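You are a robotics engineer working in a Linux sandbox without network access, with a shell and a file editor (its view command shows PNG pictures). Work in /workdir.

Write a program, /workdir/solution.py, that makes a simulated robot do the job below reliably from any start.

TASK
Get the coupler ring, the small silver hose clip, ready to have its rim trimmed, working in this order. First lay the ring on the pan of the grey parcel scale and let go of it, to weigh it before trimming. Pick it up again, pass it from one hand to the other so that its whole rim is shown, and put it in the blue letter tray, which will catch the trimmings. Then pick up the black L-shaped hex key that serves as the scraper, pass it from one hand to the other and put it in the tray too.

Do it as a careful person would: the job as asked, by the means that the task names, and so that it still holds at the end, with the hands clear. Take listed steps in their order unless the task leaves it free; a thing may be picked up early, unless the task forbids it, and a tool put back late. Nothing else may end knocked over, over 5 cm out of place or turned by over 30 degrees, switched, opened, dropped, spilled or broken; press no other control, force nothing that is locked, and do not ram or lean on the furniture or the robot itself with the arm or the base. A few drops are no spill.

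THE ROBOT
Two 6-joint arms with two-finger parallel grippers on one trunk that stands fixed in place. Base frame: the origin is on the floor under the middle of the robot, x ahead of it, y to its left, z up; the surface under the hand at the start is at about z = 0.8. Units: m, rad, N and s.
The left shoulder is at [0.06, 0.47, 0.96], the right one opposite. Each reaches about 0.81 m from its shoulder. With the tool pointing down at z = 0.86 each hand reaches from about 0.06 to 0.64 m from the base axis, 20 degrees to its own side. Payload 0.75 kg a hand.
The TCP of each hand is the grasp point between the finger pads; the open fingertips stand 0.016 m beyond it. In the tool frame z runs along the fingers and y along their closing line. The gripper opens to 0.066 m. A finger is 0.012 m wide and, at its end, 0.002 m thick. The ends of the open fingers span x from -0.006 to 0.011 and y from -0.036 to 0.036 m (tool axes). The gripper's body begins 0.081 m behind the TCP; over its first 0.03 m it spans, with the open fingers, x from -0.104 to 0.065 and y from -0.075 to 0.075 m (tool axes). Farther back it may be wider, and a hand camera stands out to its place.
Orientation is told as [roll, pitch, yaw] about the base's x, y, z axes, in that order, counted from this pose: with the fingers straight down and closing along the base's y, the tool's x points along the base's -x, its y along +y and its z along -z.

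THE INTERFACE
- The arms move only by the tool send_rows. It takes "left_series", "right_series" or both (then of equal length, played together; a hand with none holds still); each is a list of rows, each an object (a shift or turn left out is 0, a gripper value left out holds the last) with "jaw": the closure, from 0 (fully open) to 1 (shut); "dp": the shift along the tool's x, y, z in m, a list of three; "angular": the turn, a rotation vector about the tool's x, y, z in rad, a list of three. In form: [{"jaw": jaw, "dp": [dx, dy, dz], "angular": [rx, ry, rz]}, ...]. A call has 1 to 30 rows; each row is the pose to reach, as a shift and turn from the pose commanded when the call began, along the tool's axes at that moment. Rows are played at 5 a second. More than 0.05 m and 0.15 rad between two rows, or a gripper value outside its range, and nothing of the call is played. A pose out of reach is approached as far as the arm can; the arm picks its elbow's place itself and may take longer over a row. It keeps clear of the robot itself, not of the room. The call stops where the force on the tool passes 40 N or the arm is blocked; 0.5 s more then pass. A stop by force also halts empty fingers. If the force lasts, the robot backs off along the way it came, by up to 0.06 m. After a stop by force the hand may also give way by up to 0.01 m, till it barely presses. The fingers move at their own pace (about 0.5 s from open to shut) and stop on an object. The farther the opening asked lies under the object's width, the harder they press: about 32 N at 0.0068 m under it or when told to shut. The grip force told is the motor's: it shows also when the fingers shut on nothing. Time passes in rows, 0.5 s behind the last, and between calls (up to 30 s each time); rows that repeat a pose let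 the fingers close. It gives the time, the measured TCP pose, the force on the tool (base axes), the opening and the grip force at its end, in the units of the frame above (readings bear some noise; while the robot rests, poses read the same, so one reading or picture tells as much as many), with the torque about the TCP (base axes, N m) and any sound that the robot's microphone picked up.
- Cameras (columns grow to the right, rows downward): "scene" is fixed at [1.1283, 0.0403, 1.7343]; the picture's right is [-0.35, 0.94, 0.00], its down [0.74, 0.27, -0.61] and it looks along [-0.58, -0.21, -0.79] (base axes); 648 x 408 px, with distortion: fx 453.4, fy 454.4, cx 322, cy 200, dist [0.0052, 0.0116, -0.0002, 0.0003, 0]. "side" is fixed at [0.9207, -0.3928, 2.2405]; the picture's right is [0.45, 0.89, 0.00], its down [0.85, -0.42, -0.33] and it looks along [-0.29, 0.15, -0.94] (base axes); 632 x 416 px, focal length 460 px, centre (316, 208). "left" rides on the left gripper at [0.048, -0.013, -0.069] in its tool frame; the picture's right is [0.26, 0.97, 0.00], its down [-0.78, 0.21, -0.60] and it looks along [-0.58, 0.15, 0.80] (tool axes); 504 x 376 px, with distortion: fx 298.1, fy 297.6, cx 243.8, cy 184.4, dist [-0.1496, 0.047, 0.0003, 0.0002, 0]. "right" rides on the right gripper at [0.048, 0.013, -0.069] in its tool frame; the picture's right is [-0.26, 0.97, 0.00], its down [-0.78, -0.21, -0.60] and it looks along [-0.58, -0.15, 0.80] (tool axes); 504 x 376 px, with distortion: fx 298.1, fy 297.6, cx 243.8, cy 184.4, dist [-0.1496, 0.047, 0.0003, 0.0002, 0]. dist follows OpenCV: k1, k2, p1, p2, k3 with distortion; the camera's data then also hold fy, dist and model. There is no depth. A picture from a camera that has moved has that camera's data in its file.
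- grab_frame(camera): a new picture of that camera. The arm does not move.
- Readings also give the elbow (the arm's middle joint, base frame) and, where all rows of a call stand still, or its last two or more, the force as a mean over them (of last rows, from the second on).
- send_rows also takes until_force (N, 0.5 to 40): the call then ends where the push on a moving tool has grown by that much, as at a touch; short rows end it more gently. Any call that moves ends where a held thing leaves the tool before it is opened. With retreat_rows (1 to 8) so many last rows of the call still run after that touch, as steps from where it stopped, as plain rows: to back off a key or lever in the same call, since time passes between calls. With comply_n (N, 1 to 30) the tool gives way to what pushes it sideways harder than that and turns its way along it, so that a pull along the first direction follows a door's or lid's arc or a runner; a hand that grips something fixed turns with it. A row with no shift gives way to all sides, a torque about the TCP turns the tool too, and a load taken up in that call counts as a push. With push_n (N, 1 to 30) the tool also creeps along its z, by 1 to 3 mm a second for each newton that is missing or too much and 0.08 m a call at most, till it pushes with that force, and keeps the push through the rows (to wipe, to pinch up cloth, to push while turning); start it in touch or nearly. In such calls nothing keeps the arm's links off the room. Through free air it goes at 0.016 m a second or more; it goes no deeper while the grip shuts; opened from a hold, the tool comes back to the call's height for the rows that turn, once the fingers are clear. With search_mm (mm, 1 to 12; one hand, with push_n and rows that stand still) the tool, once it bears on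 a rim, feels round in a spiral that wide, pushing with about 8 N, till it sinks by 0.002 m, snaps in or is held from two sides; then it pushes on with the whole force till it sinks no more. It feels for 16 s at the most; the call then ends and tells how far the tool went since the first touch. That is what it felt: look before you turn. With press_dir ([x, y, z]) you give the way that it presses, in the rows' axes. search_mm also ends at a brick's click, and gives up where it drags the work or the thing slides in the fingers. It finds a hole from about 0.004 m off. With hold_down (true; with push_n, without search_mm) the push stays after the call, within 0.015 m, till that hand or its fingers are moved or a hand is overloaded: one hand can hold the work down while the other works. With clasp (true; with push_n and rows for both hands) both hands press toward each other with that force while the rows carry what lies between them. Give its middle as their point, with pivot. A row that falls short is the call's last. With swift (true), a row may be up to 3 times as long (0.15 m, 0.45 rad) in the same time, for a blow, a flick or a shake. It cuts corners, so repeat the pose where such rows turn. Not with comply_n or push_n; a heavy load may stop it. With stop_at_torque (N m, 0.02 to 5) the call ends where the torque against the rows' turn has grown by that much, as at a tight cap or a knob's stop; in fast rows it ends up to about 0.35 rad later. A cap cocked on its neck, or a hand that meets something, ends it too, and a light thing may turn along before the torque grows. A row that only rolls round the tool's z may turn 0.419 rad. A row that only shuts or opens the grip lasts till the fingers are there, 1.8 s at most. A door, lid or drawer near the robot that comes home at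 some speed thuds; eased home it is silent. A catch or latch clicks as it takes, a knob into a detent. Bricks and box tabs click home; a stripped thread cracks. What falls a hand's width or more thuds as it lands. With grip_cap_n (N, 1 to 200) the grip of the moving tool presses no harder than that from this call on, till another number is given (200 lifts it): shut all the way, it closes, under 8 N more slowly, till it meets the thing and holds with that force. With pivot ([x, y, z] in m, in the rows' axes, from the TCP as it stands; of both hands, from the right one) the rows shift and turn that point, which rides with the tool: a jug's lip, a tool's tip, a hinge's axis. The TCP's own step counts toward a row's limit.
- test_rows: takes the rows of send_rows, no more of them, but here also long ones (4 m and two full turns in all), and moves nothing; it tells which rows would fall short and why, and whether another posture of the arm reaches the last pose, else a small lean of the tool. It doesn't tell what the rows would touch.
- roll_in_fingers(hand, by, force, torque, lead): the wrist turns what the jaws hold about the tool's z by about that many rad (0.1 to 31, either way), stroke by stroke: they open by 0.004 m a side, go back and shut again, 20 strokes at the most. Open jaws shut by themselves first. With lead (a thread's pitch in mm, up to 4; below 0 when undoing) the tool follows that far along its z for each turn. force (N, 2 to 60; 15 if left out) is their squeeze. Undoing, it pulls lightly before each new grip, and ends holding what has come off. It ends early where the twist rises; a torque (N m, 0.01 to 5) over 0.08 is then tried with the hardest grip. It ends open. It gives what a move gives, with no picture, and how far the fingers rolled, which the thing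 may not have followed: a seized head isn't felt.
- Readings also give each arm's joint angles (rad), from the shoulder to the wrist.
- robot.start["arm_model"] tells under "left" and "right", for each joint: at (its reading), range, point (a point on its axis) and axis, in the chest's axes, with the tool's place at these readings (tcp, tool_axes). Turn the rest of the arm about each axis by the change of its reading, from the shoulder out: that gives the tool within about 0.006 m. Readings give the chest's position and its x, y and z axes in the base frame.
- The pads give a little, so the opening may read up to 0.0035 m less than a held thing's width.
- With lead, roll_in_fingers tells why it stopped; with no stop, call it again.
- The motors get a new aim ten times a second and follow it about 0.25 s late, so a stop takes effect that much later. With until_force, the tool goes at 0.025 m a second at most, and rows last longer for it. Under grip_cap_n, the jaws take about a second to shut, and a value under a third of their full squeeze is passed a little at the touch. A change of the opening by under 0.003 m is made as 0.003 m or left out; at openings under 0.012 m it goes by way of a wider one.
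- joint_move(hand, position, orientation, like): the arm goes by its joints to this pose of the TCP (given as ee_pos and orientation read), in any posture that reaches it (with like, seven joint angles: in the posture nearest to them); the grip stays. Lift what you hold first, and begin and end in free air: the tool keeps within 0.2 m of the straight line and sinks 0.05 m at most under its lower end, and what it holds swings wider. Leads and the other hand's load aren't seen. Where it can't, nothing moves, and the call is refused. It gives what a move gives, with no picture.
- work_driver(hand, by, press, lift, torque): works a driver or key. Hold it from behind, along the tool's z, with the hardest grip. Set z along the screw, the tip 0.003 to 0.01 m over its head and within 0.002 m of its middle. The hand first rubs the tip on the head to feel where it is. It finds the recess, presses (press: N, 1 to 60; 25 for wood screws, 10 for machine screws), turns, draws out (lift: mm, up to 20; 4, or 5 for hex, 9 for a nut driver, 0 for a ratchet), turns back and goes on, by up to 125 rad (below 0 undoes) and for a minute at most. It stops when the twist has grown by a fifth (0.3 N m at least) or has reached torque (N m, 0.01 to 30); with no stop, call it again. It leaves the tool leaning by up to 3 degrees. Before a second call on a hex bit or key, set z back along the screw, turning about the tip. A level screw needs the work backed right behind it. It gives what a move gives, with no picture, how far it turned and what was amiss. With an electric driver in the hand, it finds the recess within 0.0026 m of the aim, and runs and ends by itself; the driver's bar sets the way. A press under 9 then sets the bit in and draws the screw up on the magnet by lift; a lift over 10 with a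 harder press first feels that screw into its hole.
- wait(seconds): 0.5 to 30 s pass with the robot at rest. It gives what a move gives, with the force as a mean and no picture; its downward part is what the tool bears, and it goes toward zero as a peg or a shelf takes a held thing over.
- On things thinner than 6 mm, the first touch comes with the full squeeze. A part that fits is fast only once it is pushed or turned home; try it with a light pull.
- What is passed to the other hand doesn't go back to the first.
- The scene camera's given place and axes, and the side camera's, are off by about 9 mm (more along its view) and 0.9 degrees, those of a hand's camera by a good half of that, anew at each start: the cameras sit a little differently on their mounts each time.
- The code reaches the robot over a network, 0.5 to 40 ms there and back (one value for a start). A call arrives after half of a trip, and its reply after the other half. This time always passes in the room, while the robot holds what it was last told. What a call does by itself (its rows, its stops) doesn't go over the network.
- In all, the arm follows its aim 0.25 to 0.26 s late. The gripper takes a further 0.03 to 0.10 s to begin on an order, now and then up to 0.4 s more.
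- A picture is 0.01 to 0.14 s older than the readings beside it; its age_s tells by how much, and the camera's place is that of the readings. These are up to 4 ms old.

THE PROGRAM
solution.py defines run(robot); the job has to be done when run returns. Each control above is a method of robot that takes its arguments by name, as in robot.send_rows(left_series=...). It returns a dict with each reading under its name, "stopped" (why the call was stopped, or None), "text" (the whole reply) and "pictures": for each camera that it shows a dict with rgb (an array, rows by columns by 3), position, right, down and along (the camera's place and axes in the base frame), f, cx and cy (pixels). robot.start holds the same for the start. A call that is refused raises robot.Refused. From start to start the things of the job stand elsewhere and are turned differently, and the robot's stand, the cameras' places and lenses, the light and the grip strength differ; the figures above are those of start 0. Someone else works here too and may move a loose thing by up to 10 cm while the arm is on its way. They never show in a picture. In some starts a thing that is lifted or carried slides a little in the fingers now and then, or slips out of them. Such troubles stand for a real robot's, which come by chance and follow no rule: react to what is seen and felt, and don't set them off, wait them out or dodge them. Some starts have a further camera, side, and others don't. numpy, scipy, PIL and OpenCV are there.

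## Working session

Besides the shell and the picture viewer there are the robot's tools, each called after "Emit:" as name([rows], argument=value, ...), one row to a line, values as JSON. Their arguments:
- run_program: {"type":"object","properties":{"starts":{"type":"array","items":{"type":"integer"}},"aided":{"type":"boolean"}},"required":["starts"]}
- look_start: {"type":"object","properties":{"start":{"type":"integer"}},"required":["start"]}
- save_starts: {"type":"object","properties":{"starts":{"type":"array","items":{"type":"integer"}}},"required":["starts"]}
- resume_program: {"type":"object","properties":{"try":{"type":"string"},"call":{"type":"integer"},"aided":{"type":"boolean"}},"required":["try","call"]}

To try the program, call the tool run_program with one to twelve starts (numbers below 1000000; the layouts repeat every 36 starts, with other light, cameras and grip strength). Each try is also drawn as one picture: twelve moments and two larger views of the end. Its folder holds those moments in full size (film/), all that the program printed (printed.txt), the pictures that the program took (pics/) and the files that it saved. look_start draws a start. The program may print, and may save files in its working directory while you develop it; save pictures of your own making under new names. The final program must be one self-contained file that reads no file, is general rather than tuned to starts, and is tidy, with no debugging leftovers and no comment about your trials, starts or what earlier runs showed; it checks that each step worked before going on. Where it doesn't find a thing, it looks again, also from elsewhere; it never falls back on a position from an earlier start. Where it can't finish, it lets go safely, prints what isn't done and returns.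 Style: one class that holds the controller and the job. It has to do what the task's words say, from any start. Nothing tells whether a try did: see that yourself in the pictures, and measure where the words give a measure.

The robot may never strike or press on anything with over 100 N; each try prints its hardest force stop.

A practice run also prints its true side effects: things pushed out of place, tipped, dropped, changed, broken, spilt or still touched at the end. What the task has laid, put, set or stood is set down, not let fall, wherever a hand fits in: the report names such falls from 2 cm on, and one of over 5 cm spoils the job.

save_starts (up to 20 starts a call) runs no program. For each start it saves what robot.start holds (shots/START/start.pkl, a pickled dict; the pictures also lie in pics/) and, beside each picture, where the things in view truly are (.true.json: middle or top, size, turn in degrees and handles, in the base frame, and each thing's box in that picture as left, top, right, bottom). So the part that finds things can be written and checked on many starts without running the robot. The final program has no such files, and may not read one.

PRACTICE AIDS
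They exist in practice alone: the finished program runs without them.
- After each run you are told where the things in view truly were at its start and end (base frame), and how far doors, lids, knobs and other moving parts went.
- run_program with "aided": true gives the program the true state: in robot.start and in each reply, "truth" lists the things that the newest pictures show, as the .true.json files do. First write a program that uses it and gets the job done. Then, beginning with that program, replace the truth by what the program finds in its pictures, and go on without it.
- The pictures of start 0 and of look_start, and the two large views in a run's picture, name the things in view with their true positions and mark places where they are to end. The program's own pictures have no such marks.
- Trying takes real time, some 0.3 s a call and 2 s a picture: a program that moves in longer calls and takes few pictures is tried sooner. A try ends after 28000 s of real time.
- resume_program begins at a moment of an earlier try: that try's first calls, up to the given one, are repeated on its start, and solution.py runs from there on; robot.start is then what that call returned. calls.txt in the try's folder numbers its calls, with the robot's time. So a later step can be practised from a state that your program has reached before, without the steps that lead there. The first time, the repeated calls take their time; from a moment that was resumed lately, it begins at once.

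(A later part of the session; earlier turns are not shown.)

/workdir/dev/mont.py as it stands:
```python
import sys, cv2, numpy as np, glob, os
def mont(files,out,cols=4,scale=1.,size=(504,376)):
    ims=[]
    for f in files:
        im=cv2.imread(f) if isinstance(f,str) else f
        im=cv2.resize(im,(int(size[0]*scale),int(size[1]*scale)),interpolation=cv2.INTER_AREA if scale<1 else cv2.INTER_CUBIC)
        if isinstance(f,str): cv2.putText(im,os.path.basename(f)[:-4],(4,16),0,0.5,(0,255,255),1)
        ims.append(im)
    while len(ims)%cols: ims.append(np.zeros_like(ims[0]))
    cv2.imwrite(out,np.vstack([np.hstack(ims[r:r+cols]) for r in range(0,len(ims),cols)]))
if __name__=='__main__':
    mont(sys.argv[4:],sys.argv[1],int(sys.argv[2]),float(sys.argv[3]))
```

Emit:
run_program(starts=[648,650,652,653,656,658,659,660,661,665,666,671], aided=true)

```text
start 648: the program ran to its end; ended at 411 s after 231 calls; force stops 0; side effects: none; picture: runs/036_start648/film.png
truly, at the start (base frame, m): hose clip middle [0.337, 0.019, 0.806], turned -90.0 degrees; parcel scale pan top [0.353, -0.27, 0.818], turned -90.0 degrees; rack letter tray top [0.751, -0.181, 0.804], turned 48.0 degrees; hex key middle [0.303, -0.105, 0.802], turned -147.0 degrees; parcel scale middle [0.335, -0.27, 0.809], turned -90.0 degrees; parcel scale tare button middle [0.249, -0.325, 0.819], slid to -0.0 (shut 0.0, open 0.002)
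truly, at the end (base frame, m): hose clip middle [0.658, -0.186, 0.809], turned -78.0 degrees; parcel scale pan top [0.353, -0.27, 0.818], turned -90.0 degrees; rack letter tray top [0.75, -0.176, 0.804], turned 46.0 degrees; hex key middle [0.623, -0.149, 0.806], turned 53.0 degrees; parcel scale tare button middle [0.249, -0.325, 0.819], slid to -0.0 (shut 0.0, open 0.002); parcel scale middle [0.335, -0.27, 0.809], turned -90.0 degrees
truly, parts that move: parcel scale tare button slides from 0 (shut) to 2 (open) mm: -0 at the start, -0 to -0 on the way, -0 at the end; station stop button slides from 0 (shut) to 4 (open) mm: -0 at the start, -0 to -0 on the way, -0 at the end; station emergency stop slides from 0 (shut) to 7 (open) mm: 0 at the start, 0 to 0 on the way, 0 at the end; station start button slides from 0 (shut) to 4 (open) mm: -0 at the start, -0 to -0 on the way, -0 at the end
129 Trouble in passing the key and putting it in the tray: the key is no longer where it was

start 650: the program ran to its end; ended at 314 s after 185 calls; force stops 1, the hardest at 40 N; side effects: none; picture: runs/036_start650/film.png
truly, at the start (base frame, m): hose clip middle [0.297, 0.11, 0.806], turned -118.0 degrees; parcel scale pan top [0.343, -0.254, 0.818], turned -90.0 degrees; rack letter tray top [0.748, -0.145, 0.804], turned -22.0 degrees; hex key middle [0.327, -0.105, 0.802], turned -28.0 degrees; parcel scale middle [0.325, -0.254, 0.809], turned -90.0 degrees; parcel scale tare button middle [0.239, -0.309, 0.819], slid to -0.0 (shut 0.0, open 0.002)
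truly, at the end (base frame, m): hose clip middle [0.646, -0.201, 0.809], turned 29.0 degrees; parcel scale pan top [0.343, -0.254, 0.818], turned -90.0 degrees; rack letter tray top [0.752, -0.141, 0.804], turned -22.0 degrees; hex key middle [0.662, -0.265, 0.806], turned 14.0 degrees; parcel scale tare button middle [0.239, -0.309, 0.819], slid to -0.0 (shut 0.0, open 0.002); parcel scale middle [0.325, -0.254, 0.809], turned -90.0 degrees
truly, parts that move: parcel scale tare button slides from 0 (shut) to 2 (open) mm: -0 at the start, -0 to -0 on the way, -0 at the end; station start button slides from 0 (shut) to 4 (open) mm: -0 at the start, -0 to -0 on the way, -0 at the end; direction switch turns from 0 (shut) to 90 (open) degrees: 0 at the start, 0 to 0 on the way, 0 at the end; main switch turns from 0 (shut) to 90 (open) degrees: 90 at the start, 90 to 90 on the way, 90 at the end

start 652: the program ran to its end; ended at 316 s after 180 calls; force stops 0; side effects: none; picture: runs/036_start652/film.png
truly, at the start (base frame, m): hose clip middle [0.337, 0.156, 0.806], turned -116.0 degrees; parcel scale pan top [0.343, -0.259, 0.818], turned -90.0 degrees; rack letter tray top [0.71, -0.125, 0.804], turned 47.0 degrees; hex key middle [0.289, 0.039, 0.802], turned -5.0 degrees; parcel scale middle [0.325, -0.259, 0.809], turned -90.0 degrees; parcel scale tare button middle [0.239, -0.314, 0.819], slid to -0.0 (shut 0.0, open 0.002)
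truly, at the end (base frame, m): hose clip middle [0.636, -0.144, 0.809], turned -105.0 degrees; parcel scale pan top [0.343, -0.259, 0.818], turned -90.0 degrees; rack letter tray top [0.711, -0.126, 0.804], turned 47.0 degrees; hex key middle [0.558, -0.061, 0.806], turned -112.0 degrees; parcel scale tare button middle [0.239, -0.314, 0.819], slid to -0.0 (shut 0.0, open 0.002); parcel scale middle [0.325, -0.259, 0.809], turned -90.0 degrees
truly, parts that move: parcel scale tare button slides from 0 (shut) to 2 (open) mm: -0 at the start, -0 to -0 on the way, -0 at the end; station emergency stop slides from 0 (shut) to 7 (open) mm: 0 at the start, 0 to 0 on the way, 0 at the end; barcode scanner trigger turns from 0 (shut) to 12 (open) degrees: -0 at the start, -0 to -0 on the way, -0 at the end; station stop button slides from 0 (shut) to 4 (open) mm: -0 at the start, -0 to -0 on the way, -0 at the end; station start button slides from 0 (shut) to 4 (open) mm: -0 at the start, -0 to -0 on the way, -0 at the end; direction switch turns from 0 (shut) to 90 (open) degrees: 0 at the start, 0 to 0 on the way, 0 at the end

start 653: the program ran to its end; ended at 361 s after 191 calls; force stops 0; side effects: none; picture: runs/036_start653/film.png
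truly, at the start (base frame, m): hose clip middle [0.223, 0.108, 0.806], turned -174.0 degrees; parcel scale pan top [0.343, -0.162, 0.818], turned -90.0 degrees; rack letter tray top [0.634, -0.011, 0.804], turned 168.0 degrees; hex key middle [0.334, 0.071, 0.802], turned 157.0 degrees; parcel scale middle [0.325, -0.162, 0.809], turned -90.0 degrees; parcel scale tare button middle [0.239, -0.217, 0.819], slid to -0.0 (shut 0.0, open 0.002); letter tray middle [0.634, -0.011, 0.832], turned 168.0 degrees
truly, at the end (base frame, m): hose clip middle [0.584, -0.11, 0.809], turned 7.0 degrees; parcel scale pan top [0.343, -0.162, 0.818], turned -90.0 degrees; rack letter tray top [0.644, -0.005, 0.804], turned 168.0 degrees; hex key middle [0.556, -0.071, 0.806], turned 81.0 degrees; parcel scale tare button middle [0.239, -0.217, 0.819], slid to -0.0 (shut 0.0, open 0.002); parcel scale middle [0.325, -0.162, 0.809], turned -90.0 degrees
truly, parts that move: parcel scale tare button slides from 0 (shut) to 2 (open) mm: -0 at the start, -0 to -0 on the way, -0 at the end; station emergency stop slides from 0 (shut) to 7 (open) mm: 0 at the start, 0 to 0 on the way, 0 at the end
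26 Trouble in weighing the ring: the ring is no longer where it was

start 656: the program ran to its end; ended at 324 s after 181 calls; force stops 0; side effects: none; picture: runs/036_start656/film.png
truly, at the start (base frame, m): hose clip middle [0.287, 0.192, 0.806], turned -86.0 degrees; parcel scale pan top [0.346, -0.17, 0.818], turned -90.0 degrees; rack letter tray top [0.699, -0.119, 0.804], turned -140.0 degrees; hex key middle [0.384, 0.008, 0.802], turned 101.0 degrees; parcel scale middle [0.328, -0.17, 0.809], turned -90.0 degrees; parcel scale tare button middle [0.242, -0.225, 0.819], slid to -0.0 (shut 0.0, open 0.002); letter tray middle [0.699, -0.119, 0.832], turned -140.0 degrees
truly, at the end (base frame, m): hose clip middle [0.626, -0.14, 0.809], turned 67.0 degrees; parcel scale pan top [0.346, -0.17, 0.818], turned -90.0 degrees; rack letter tray top [0.704, -0.125, 0.804], turned -139.0 degrees; hex key middle [0.608, -0.058, 0.806], turned 39.0 degrees; parcel scale tare button middle [0.242, -0.225, 0.819], slid to -0.0 (shut 0.0, open 0.002); parcel scale middle [0.328, -0.17, 0.809], turned -90.0 degrees
truly, parts that move: parcel scale tare button slides from 0 (shut) to 2 (open) mm: -0 at the start, -0 to -0 on the way, -0 at the end; station emergency stop slides from 0 (shut) to 7 (open) mm: 0 at the start, 0 to 0 on the way, 0 at the end; station stop button slides from 0 (shut) to 4 (open) mm: -0 at the start, -0 to -0 on the way, -0 at the end

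start 658: the program ran to its end; ended at 341 s after 198 calls; force stops 2, the hardest at 40 N; side effects: none; picture: runs/036_start658/film.png
truly, at the start (base frame, m): hose clip middle [0.395, 0.103, 0.806], turned -30.0 degrees; parcel scale pan top [0.343, -0.286, 0.818], turned -90.0 degrees; rack letter tray top [0.689, -0.155, 0.804], turned 52.0 degrees; hex key middle [0.223, -0.059, 0.802], turned -91.0 degrees; parcel scale middle [0.325, -0.286, 0.809], turned -90.0 degrees; parcel scale tare button middle [0.239, -0.341, 0.819], slid to -0.0 (shut 0.0, open 0.002)
truly, at the end (base frame, m): hose clip middle [0.639, -0.218, 0.809], turned 23.0 degrees; parcel scale pan top [0.343, -0.286, 0.818], turned -90.0 degrees; rack letter tray top [0.695, -0.161, 0.804], turned 52.0 degrees; hex key middle [0.585, -0.126, 0.806], turned 49.0 degrees; parcel scale tare button middle [0.239, -0.341, 0.819], slid to -0.0 (shut 0.0, open 0.002); parcel scale middle [0.325, -0.286, 0.809], turned -90.0 degrees
truly, parts that move: parcel scale tare button slides from 0 (shut) to 2 (open) mm: -0 at the start, -0 to -0 on the way, -0 at the end; station emergency stop slides from 0 (shut) to 7 (open) mm: 0 at the start, 0 to 0 on the way, 0 at the end; station stop button slides from 0 (shut) to 4 (open) mm: -0 at the start, -0 to -0 on the way, -0 at the end; station start button slides from 0 (shut) to 4 (open) mm: -0 at the start, -0 to -0 on the way, -0 at the end; direction switch turns from 0 (shut) to 90 (open) degrees: 0 at the start, 0 to 0 on the way, 0 at the end; main switch turns from 0 (shut) to 90 (open) degrees: 90 at the start, 90 to 90 on the way, 90 at the end

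start 659: the program ran to its end; ended at 470 s after 260 calls; force stops 0; side effects: none; picture: runs/036_start659/film.png
truly, at the start (base frame, m): hose clip middle [0.452, 0.036, 0.806], turned -78.0 degrees; parcel scale pan top [0.343, -0.266, 0.818], turned -90.0 degrees; rack letter tray top [0.71, -0.148, 0.804], turned 103.0 degrees; hex key middle [0.235, -0.046, 0.789], turned -174.0 degrees; parcel scale middle [0.325, -0.266, 0.809], turned -90.0 degrees; parcel scale tare button middle [0.239, -0.321, 0.819], slid to -0.0 (shut 0.0, open 0.002)
truly, at the end (base frame, m): hose clip middle [0.596, -0.137, 0.809], turned -59.0 degrees; parcel scale pan top [0.342, -0.266, 0.818], turned -90.0 degrees; rack letter tray top [0.712, -0.148, 0.804], turned 103.0 degrees; hex key middle [0.647, -0.22, 0.806], turned 46.0 degrees; parcel scale tare button middle [0.238, -0.321, 0.819], slid to -0.0 (shut 0.0, open 0.002); parcel scale middle [0.324, -0.266, 0.809], turned -90.0 degrees
truly, parts that move: parcel scale tare button slides from 0 (shut) to 2 (open) mm: -0 at the start, -0 to -0 on the way, -0 at the end; barcode scanner trigger turns from 0 (shut) to 12 (open) degrees: -0 at the start, -0 to -0 on the way, -0 at the end; station emergency stop slides from 0 (shut) to 7 (open) mm: 0 at the start, 0 to 0 on the way, 0 at the end; station stop button slides from 0 (shut) to 4 (open) mm: -0 at the start, -0 to -0 on the way, -0 at the end; station start button slides from 0 (shut) to 4 (open) mm: -0 at the start, -0 to -0 on the way, -0 at the end
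27 Trouble in weighing the ring: the ring is no longer where it was
46 Trouble in weighing the ring: the ring is no longer where it was

start 660: the program ran to its end; ended at 301 s after 174 calls; force stops 0; side effects: none; picture: runs/036_start660/film.png
truly, at the start (base frame, m): hose clip middle [0.439, 0.102, 0.806], turned -30.0 degrees; parcel scale pan top [0.343, -0.246, 0.818], turned -90.0 degrees; rack letter tray top [0.705, -0.165, 0.804], turned -6.0 degrees; hex key middle [0.259, -0.061, 0.802], turned -105.0 degrees; parcel scale middle [0.325, -0.246, 0.809], turned -90.0 degrees; parcel scale tare button middle [0.239, -0.301, 0.819], slid to -0.0 (shut 0.0, open 0.002); letter tray middle [0.705, -0.165, 0.832], turned -6.0 degrees
truly, at the end (base frame, m): hose clip middle [0.62, -0.178, 0.809], turned -52.0 degrees; parcel scale pan top [0.343, -0.246, 0.818], turned -90.0 degrees; rack letter tray top [0.703, -0.164, 0.804], turned -6.0 degrees; hex key middle [0.65, -0.249, 0.806], turned 59.0 degrees; parcel scale tare button middle [0.239, -0.301, 0.819], slid to -0.0 (shut 0.0, open 0.002); parcel scale middle [0.325, -0.246, 0.809], turned -90.0 degrees
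truly, parts that move: parcel scale tare button slides from 0 (shut) to 2 (open) mm: -0 at the start, -0 to -0 on the way, -0 at the end; station emergency stop slides from 0 (shut) to 7 (open) mm: 0 at the start, 0 to 0 on the way, 0 at the end; station stop button slides from 0 (shut) to 4 (open) mm: -0 at the start, -0 to -0 on the way, -0 at the end; station start button slides from 0 (shut) to 4 (open) mm: -0 at the start, -0 to -0 on the way, -0 at the end; direction switch turns from 0 (shut) to 90 (open) degrees: 0 at the start, 0 to 0 on the way, 0 at the end

start 661: the program ran to its end; ended at 441 s after 269 calls; force stops 0; side effects: none; picture: runs/036_start661/film.png
truly, at the start (base frame, m): hose clip middle [0.246, 0.017, 0.806], turned 51.0 degrees; parcel scale pan top [0.372, -0.32, 0.818], turned -90.0 degrees; rack letter tray top [0.71, -0.23, 0.804], turned -123.0 degrees; hex key middle [0.235, -0.15, 0.802], turned 78.0 degrees; parcel scale tare button middle [0.268, -0.375, 0.819], slid to -0.0 (shut 0.0, open 0.002); parcel scale middle [0.354, -0.32, 0.809], turned -90.0 degrees
truly, at the end (base frame, m): hose clip middle [0.595, -0.165, 0.809], turned 16.0 degrees; parcel scale pan top [0.372, -0.32, 0.818], turned -90.0 degrees; rack letter tray top [0.707, -0.234, 0.804], turned -123.0 degrees; hex key middle [0.615, -0.256, 0.806], turned -20.0 degrees; parcel scale tare button middle [0.268, -0.375, 0.819], slid to -0.0 (shut 0.0, open 0.002); parcel scale middle [0.354, -0.32, 0.809], turned -90.0 degrees
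truly, parts that move: parcel scale tare button slides from 0 (shut) to 2 (open) mm: -0 at the start, -0 to -0 on the way, -0 at the end; station emergency stop slides from 0 (shut) to 7 (open) mm: 0 at the start, 0 to 0 on the way, 0 at the end; station stop button slides from 0 (shut) to 4 (open) mm: -0 at the start, -0 to -0 on the way, -0 at the end; station start button slides from 0 (shut) to 4 (open) mm: -0 at the start, -0 to -0 on the way, -0 at the end; direction switch turns from 0 (shut) to 90 (open) degrees: 0 at the start, 0 to 0 on the way, 0 at the end

start 665: the program ran to its end; ended at 324 s after 190 calls; force stops 0; side effects: none; picture: runs/036_start665/film.png
truly, at the start (base frame, m): hose clip middle [0.284, 0.218, 0.806], turned -2.0 degrees; parcel scale pan top [0.353, -0.17, 0.818], turned -90.0 degrees; rack letter tray top [0.683, -0.107, 0.804], turned -151.0 degrees; hex key middle [0.412, 0.021, 0.802], turned 38.0 degrees; parcel scale middle [0.335, -0.17, 0.809], turned -90.0 degrees; parcel scale tare button middle [0.249, -0.225, 0.819], slid to -0.0 (shut 0.0, open 0.002)
truly, at the end (base frame, m): hose clip middle [0.672, -0.242, 0.809], turned 161.0 degrees; parcel scale pan top [0.353, -0.17, 0.818], turned -90.0 degrees; rack letter tray top [0.685, -0.117, 0.804], turned -150.0 degrees; hex key middle [0.576, -0.065, 0.806], turned 20.0 degrees; parcel scale tare button middle [0.249, -0.225, 0.819], slid to -0.0 (shut 0.0, open 0.002); parcel scale middle [0.335, -0.17, 0.809], turned -90.0 degrees
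truly, parts that move: parcel scale tare button slides from 0 (shut) to 2 (open) mm: -0 at the start, -0 to -0 on the way, -0 at the end; barcode scanner trigger turns from 0 (shut) to 12 (open) degrees: -0 at the start, -0 to -0 on the way, -0 at the end

start 666: the program ran to its end; ended at 307 s after 179 calls; force stops 0; side effects: none; picture: runs/036_start666/film.png
truly, at the start (base frame, m): hose clip middle [0.251, -0.049, 0.806], turned 13.0 degrees; parcel scale pan top [0.343, -0.256, 0.818], turned -90.0 degrees; rack letter tray top [0.731, -0.099, 0.804], turned -23.0 degrees; hex key middle [0.302, 0.069, 0.802], turned -154.0 degrees; parcel scale middle [0.325, -0.256, 0.809], turned -90.0 degrees; parcel scale tare button middle [0.239, -0.311, 0.819], slid to -0.0 (shut 0.0, open 0.002)
truly, at the end (base frame, m): hose clip middle [0.674, -0.191, 0.809], turned 16.0 degrees; parcel scale pan top [0.342, -0.256, 0.818], turned -90.0 degrees; rack letter tray top [0.742, -0.096, 0.804], turned -22.0 degrees; hex key middle [0.612, -0.16, 0.806], turned -108.0 degrees; parcel scale tare button middle [0.239, -0.311, 0.819], slid to -0.0 (shut 0.0, open 0.002); parcel scale middle [0.324, -0.256, 0.809], turned -90.0 degrees
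truly, parts that move: parcel scale tare button slides from 0 (shut) to 2 (open) mm: -0 at the start, -0 to -0 on the way, -0 at the end; station stop button slides from 0 (shut) to 4 (open) mm: -0 at the start, -0 to -0 on the way, -0 at the end; station start button slides from 0 (shut) to 4 (open) mm: -0 at the start, -0 to -0 on the way, -0 at the end; station emergency stop slides from 0 (shut) to 7 (open) mm: 0 at the start, 0 to 0 on the way, 0 at the end; direction switch turns from 0 (shut) to 90 (open) degrees: 0 at the start, 0 to 0 on the way, 0 at the end; main switch turns from 0 (shut) to 90 (open) degrees: 90 at the start, 90 to 90 on the way, 90 at the end

start 671: the program ran to its end; ended at 356 s after 206 calls; force stops 0; side effects: none; picture: runs/036_start671/film.png
truly, at the start (base frame, m): hose clip middle [0.296, 0.239, 0.806], turned 132.0 degrees; parcel scale pan top [0.393, -0.012, 0.818], turned -90.0 degrees; rack letter tray top [0.712, 0.11, 0.804], turned -158.0 degrees; hex key middle [0.447, 0.151, 0.802], turned -157.0 degrees; parcel scale tare button middle [0.289, -0.067, 0.819], slid to -0.0 (shut 0.0, open 0.002); parcel scale middle [0.375, -0.012, 0.809], turned -90.0 degrees
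truly, at the end (base frame, m): hose clip middle [0.609, 0.185, 0.809], turned 153.0 degrees; parcel scale pan top [0.393, -0.012, 0.818], turned -90.0 degrees; rack letter tray top [0.717, 0.104, 0.804], turned -157.0 degrees; hex key middle [0.627, 0.198, 0.811], turned -28.0 degrees; parcel scale tare button middle [0.289, -0.067, 0.819], slid to -0.0 (shut 0.0, open 0.002)
truly, parts that move: parcel scale tare button slides from 0 (shut) to 2 (open) mm: -0 at the start, -0 to -0 on the way, -0 at the end; main switch turns from 0 (shut) to 90 (open) degrees: 90 at the start, 90 to 90 on the way, 90 at the end; direction switch turns from 0 (shut) to 90 (open) degrees: 0 at the start, 0 to 0 on the way, 0 at the end; station start button slides from 0 (shut) to 4 (open) mm: -0 at the start, -0 to -0 on the way, -0 at the end
74 Trouble in passing the ring and putting it in the tray: the ring is no longer where it was
```

```bash
cd /workdir; python3 dev/t_pan.py 036 x; python3 dev/t_tray.py 036; sed -n '/put left ring tray/,$p' runs/036_start671/dbg.txt | cut -c1-170 | grep -v "look_closer" | head -44; R=runs/036_start671; python3 dev/mont.py v/a.png 3 1 $(ls $R/ov_*.jpg | tail -13 | head -12)
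```

```text
036_start648 | l c10.7 yaw -90 loc [-42.  42.] z 0.824 OK 
036_start650 | l c 8.5 yaw -90 loc [-33.  42.] z 0.824 OK 
036_start652 | l c 8.4 yaw -90 loc [-37.  21.] z 0.824 OK 
036_start653 | r c 0.1 yaw -90 loc [5. 4.] z 0.824 OK 
036_start656 | l c 2.5 yaw -90 loc [-16.   7.] z 0.824 OK 
036_start658 | l c12.8 yaw -90 loc [-21.  50.] z 0.824 OK 
036_start659 | r c 9.2 yaw -90 loc [ 5. -3.] z 0.824 OK 
036_start660 | l c 7.2 yaw -90 loc [-31.  32.] z 0.824 OK 
036_start661 | r c 6.3 yaw -90 loc [-1. 14.] z 0.824 OK 
036_start665 | l c 2.7 yaw -90 loc [ 0. 29.] z 0.824 OK 
036_start666 | l c 7.9 yaw -90 loc [-17.  44.] z 0.824 OK 
036_start671 | l c 0.2 yaw -90 loc [-9.  2.] z 0.824 OK 
036_start648 | ring cost  5.6 drag   2 A [ -0. -15.] B [-12.   6.] s0.85 | key cost 12.7 drag   3  total 5
036_start650 | ring cost 19.4 drag   2 A [ 4. -7.] B [ 6. -6.] s0.89 | key cost 17.2 drag   5  total 6
036_start652 | ring cost  5.8 drag   1 A [-12.  -8.] B [-8.  2.] s0.92 | key cost 17.2 drag   0  total 1
036_start653 | ring cost 17.0 drag   2 A [ -2. -16.] B [ 3. -8.] s0.94 | key cost  7.2 drag  10  total 12
036_start656 | ring cost  5.1 drag   5 A [ 3. -6.] B [10. -4.] s0.87 | key cost 11.5 drag   3  total 8
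036_start658 | ring cost  6.3 drag   4 A [-1. -5.] B [ 4. -5.] s0.87 | key cost  2.2 drag   5  total 8
036_start659 | ring cost  5.2 drag   0 A [-11.  -3.] B [-8. -2.] s0.92 | key cost  3.5 drag   2  total 2
036_start660 | ring cost  9.2 drag   2 A [-6. -5.] B [-4. -2.] s0.90 | key cost  3.8 drag   0  total 2
036_start661 | ring cost  6.7 drag   0 A [  1. -15.] B [ 4. -6.] s0.91 | key cost  0.6 drag   5  total 5
036_start665 | ring cost  6.0 drag   4 A [-5. 15.] B [3. 9.] s0.86 | key cost 16.2 drag   6  total 10
036_start666 | ring cost 16.7 drag   4 A [-5. -9.] B [ 7. -8.] s0.86 | key cost 13.6 drag   8  total 11
036_start671 | ring cost 18.7 drag   2 A [-1.  9.] B [6. 8.] s0.90 | key cost 22.8 drag   6  total 8
[[10.6562 15.2609 15.8446 16.3423]
 [ 8.3248 10.1461 10.8485 13.0647]]
[106] t190 put left ring tray
  place cost 18.7 tilt 12 at [0.614 0.191 0.822]
  [110] look_at_hold ring sup 0.68 shown 0.77 moved [-1.9 -0.4 -0.3] rot [0. 0. 0.] hturn 8
  [116] touched, off goal mm [-0.7 -0.4  4.5] tilt 12
[118] t209 find ring
  [121] sight ring q 1.26 sup 0.68 shown 1.00 at [0.616 0.186 0.809] off [ 3. -7. -1.]
  [121] box tray sup 0.90 shown 0.29 at [0.716 0.097 0.804] tilt 1.0
Done: passing the ring and putting it in the tray
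[121] t214 find key
  [123] sight key q 0.56 sup 0.93 shown 0.89 at [0.434 0.14  0.8  ] off [44.  4. -3.]
  [123] box scale sup 0.79 shown 0.73 at [ 0.374 -0.033  0.803] tilt 0.8
[123] t217 survey left tray
    box now [0.716 0.104]
[123] t217 pick_up left key
  [125] box scale sup 0.76 shown 0.83 at [ 0.385 -0.021  0.805] tilt 1.8
  [125] box tray sup 0.30 shown 0.15 at [0.631 0.063 0.801] tilt 0.0
  [137] touched, off goal mm [ 0.4  0.3 -3.9] tilt 0
  [138] grasp w 0.0047 in hand [58.5  0.  14.1]
[139] t239 set_aside left key right
  place cost 5.0 tilt 0 at [ 0.353 -0.027  0.835]
  [149] touched, off goal mm [-1.2  1.1 -1.9] tilt 0
[151] t255 find key
  [154] sight key q 1.58 sup 0.92 shown 0.86 at [ 0.361 -0.027  0.818] off [ 7. -9. -2.]
  [154] box scale sup 0.64 shown 0.78 at [ 0.372 -0.026  0.795] tilt 0.8
[154] t261 pick_up right key
  [157] box scale sup 0.78 shown 0.78 at [ 0.358 -0.022  0.792] tilt 5.9
  [168] touched, off goal mm [ 1.2  0.1 -0.7] tilt 0
  [169] grasp w 0.0044 in hand [20.3  0.  11.8]
[171] t288 hand_over right key
  [176] watch key sup 0.70 shown 1.00 moved [-21.5  -3.9 -29. ] rot [-1. -0.  8.] hturn 8
  [178] watch key sup 0.69 shown 1.00 moved [-2.9 -1.1 -0.1] rot [-1. -4. -0.] hturn 0
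  [181] watch key sup 0.69 shown 0.89 moved [ 4.3 11.2  5.2] rot [-2.  0. -2.] hturn -2
  [183] watch key sup 0.79 shown 0.94 moved [-1.6  0.2  1.2] rot [-5. -0. -0.] hturn -0
  [184] grasp w 0.0037 in hand [55.1  0.8 -3.2]
[188] t326 put left key tray
  place cost 22.8 tilt 16 at [0.646 0.206 0.822]
  [196] touched, off goal mm [-2.5  0.3  1.1] tilt 16
[198] t341 find key
  [202] sight key q 1.50 sup 0.79 shown 1.00 at [0.643 0.195 0.809] off [ 2. -5.  2.]
  [202] box tray sup 0.90 shown 0.23 at [0.722 0.098 0.802] tilt 0.9
Done: passing the key and putting it in the tray
[202] t348 find ring
  [203] sight ring q 1.33 sup 0.70 shown 1.00 at [0.617 0.182 0.814] off [  4. -10.   5.]
  [203] box tray sup 0.89 shown 0.23 at [0.722 0.098 0.802] tilt 0.9
```

View /workdir/v/a.png

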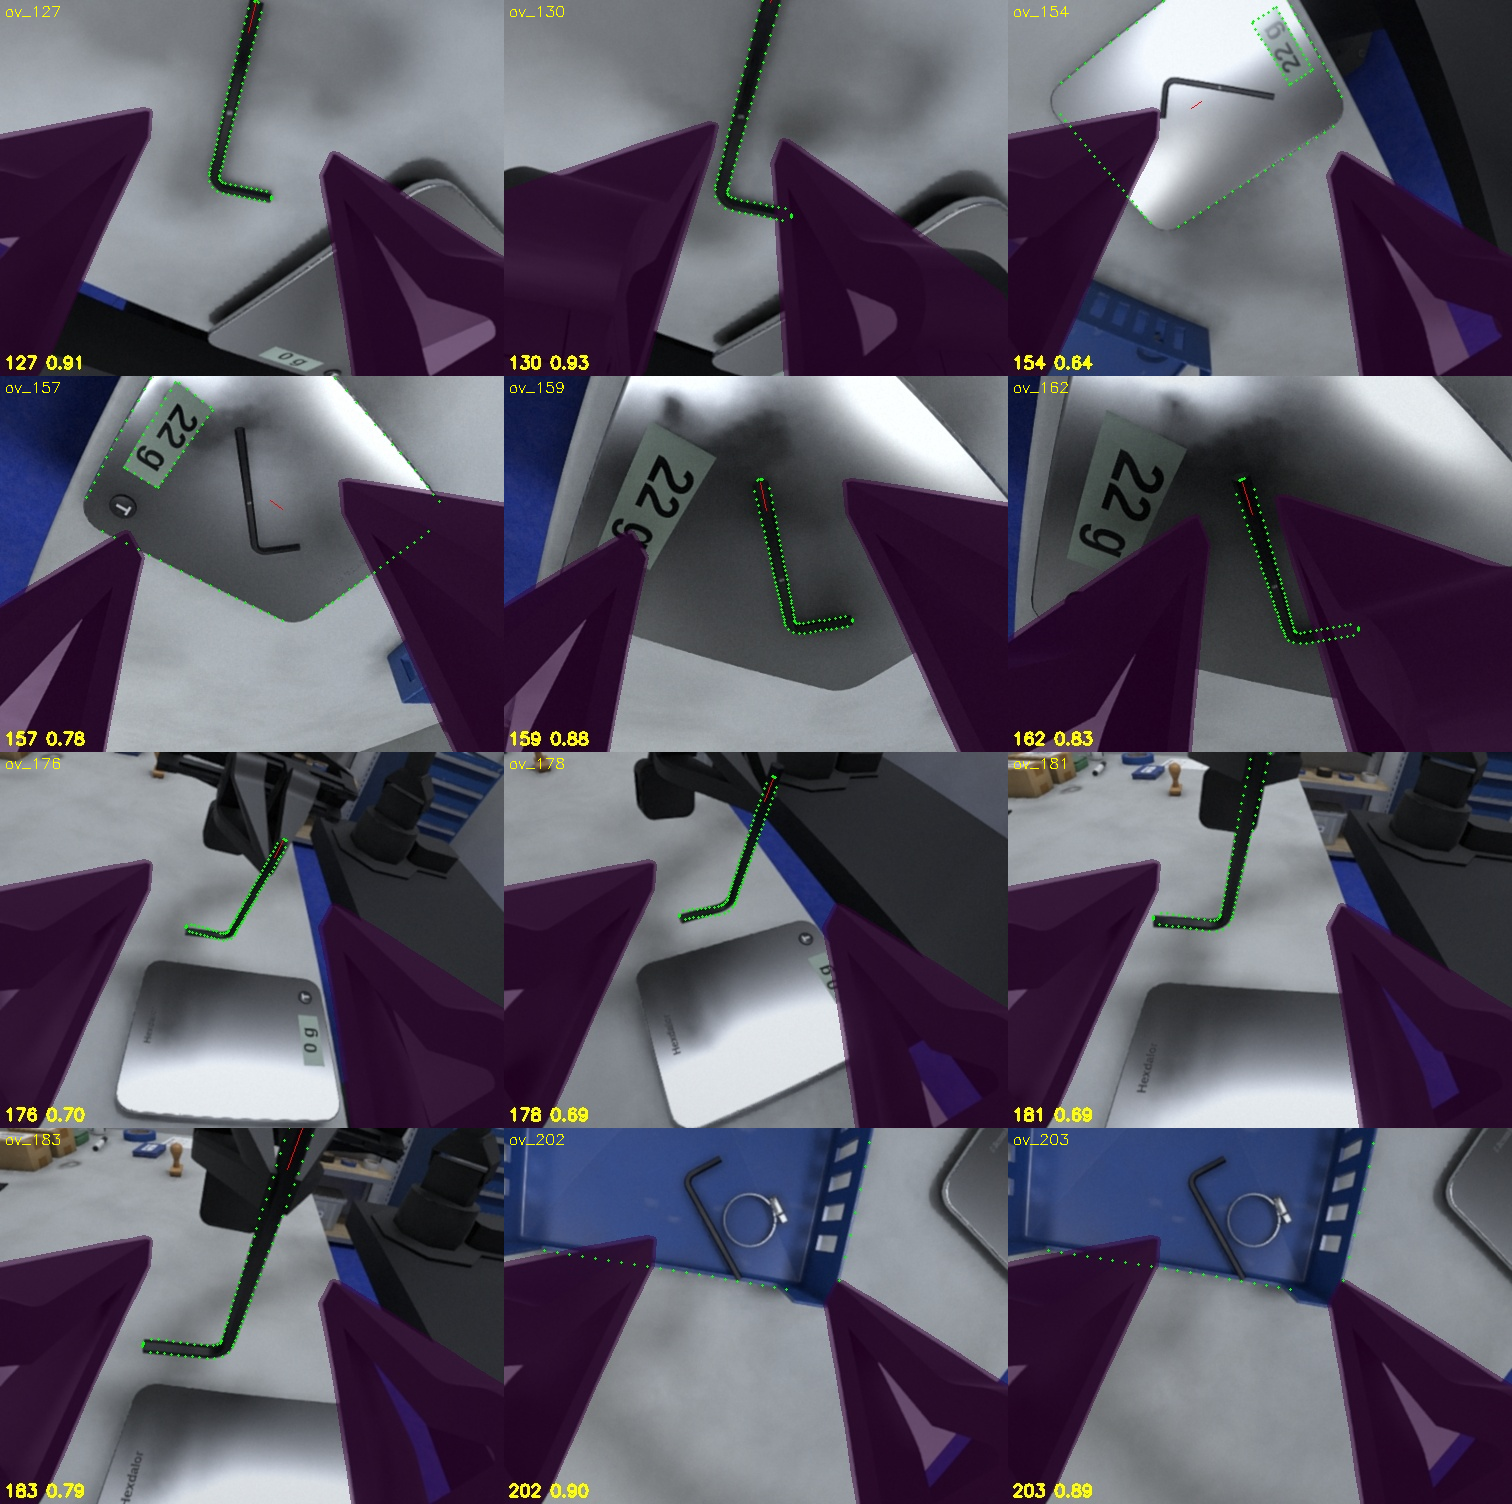

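```bash
cd /workdir; cp -r src /tmp/src_bak_036; sed -n 80,157p src/a_geometry.py | grep -n "def " ; grep -n "def level_distance" -A3 src/a_geometry.py; sed -n 62,100p src/d_grips.py; cat dev/sub.py
```

```text
1:def pose_of(position=(0, 0, 0), rotation=np.eye(3)):
8:def twist(x=0.0, y=0.0, z=0.0):
12:def shifted(pose, shift):
17:def to_base(pose, points):
22:def to_local(pose, points):
26:def distance(pose, other):
30:def level_distance(points, others):
34:def near(place, others):
39:def angle_between(poses, other):
44:def yaw_of(vector):
48:def levelled(pose, pivot):
55:def beyond(pose, half, points):
60:def excess(value, scale):
65:def grid(*axes):
69:def full_turn(degrees):
73:def span(half, step):
78:def nearest_first(half, step):
109:def level_distance(points, others):
110-    return np.linalg.norm(points[..., :2] - others[..., :2], axis=-1)
111-
112-
    for heading, tilt in product(full_turn(8), np.radians(np.arange(-25, 55, 5))):
        grips.append(standing_grip(ring[:3, 3], RING_HEIGHT / 2, tool_rotation(heading, tilt)))
        costs.append(np.interp(housing_angle(ring, grips[-1][:3, 1]), [0, 15, 45, 58, 64, 90], [4, 6, 6, 0, 0, 1.5])
                     + (tilt / 0.35) ** 2 + 0.3 * (tilt < 0))
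    return np.array(grips), np.array(costs)


def key_grips(key, for_passing):
    """Grips on the key with their costs; for passing, only those at its straight end.

    The hand leans little to the side, or its upper finger would pass over the key.
    """
    places = [([KEY_GIVER_AT, 0, 0], 0)]
    if not for_passing:
        places += [([x, 0, 0], 0) for x in (0.035, 0.055, 0.072)] + [([KEY_LONG, 0.023, 0], 1)]
    grips, costs = [], []
    for (point, axis), back, tilt, lean in product(places, (0, np.pi), span(0.44, 0.088), span(0.087, 0.087)):
        rotation = tool_rotation(yaw_of(key[:3, axis]) + back, tilt, lean)
        grips.append(standing_grip(to_base(key, point), KEY_THICK / 2, rotation))
        # A key that points back at the giver would hang before that hand, black on black.
        drawback = excess(-key[:3, 0] @ rotation[:, 2] - 0.08, 0.025) if for_passing else 20 * abs(point[0] - 0.055)
        costs.append((tilt / 0.25) ** 2 + (lean / 0.12) ** 2 + 2.5 * (back > 0) + drawback)
    return np.array(grips), np.array(costs)


def taking_grips(thing):
    """The receiving hand's grips in the thing's frame, square to its plane and from either side of it."""
    if thing.name == "key":
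        return [pose_of([KEY_RECEIVER_AT, 0, 0], turn(z=np.pi) @ turn(x=flip)) for flip in (0, np.pi)]
    return [twist(z=roll) @ twist(x=flip) for roll in full_turn(4) for flip in (0, np.pi)]


def pitched_grip(thing, taking, pitch):
    """The receiving tool's pose in the thing's frame for one of the taking grips, pitched about its closing line."""
    on_housing = thing.name == "ring" and housing_angle(np.eye(4), taking[:3, 1]) < 30
    depth = 0.0065 if thing.name == "ring" else 0.0085
    return pose_of([0.003 * on_housing, 0, 0]) @ taking @ twist(y=-pitch) @ pose_of([-PAD_MIDDLE, 0, depth - TIP_Z])

def sub(path, old, new, count=1):
    s = open('/workdir/' + path).read()
    assert s.count(old) >= 1, (path, old[:60])
    assert count != 1 or s.count(old) == 1, ('many', old[:60])
    open('/workdir/' + path, 'w').write(s.replace(old, new))
def method(name, new, path='src/e_job.py'):
    import re
    s = open('/workdir/' + path).read()
    ind = '    ' if new.lstrip('\n').startswith('    ') else ''
    m = re.search(r'^%sdef %s\(.*?(?=^%s(def |# ----)|^def |\Z)' % (ind, name, ind), s, re.S | re.M)
    assert m, name
    body = new.strip('\n') + ('\n\n' if ind else '\n\n\n') if new.strip() else ''
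    open('/workdir/' + path, 'w').write(s[:m.start()] + body + s[m.end():])
```

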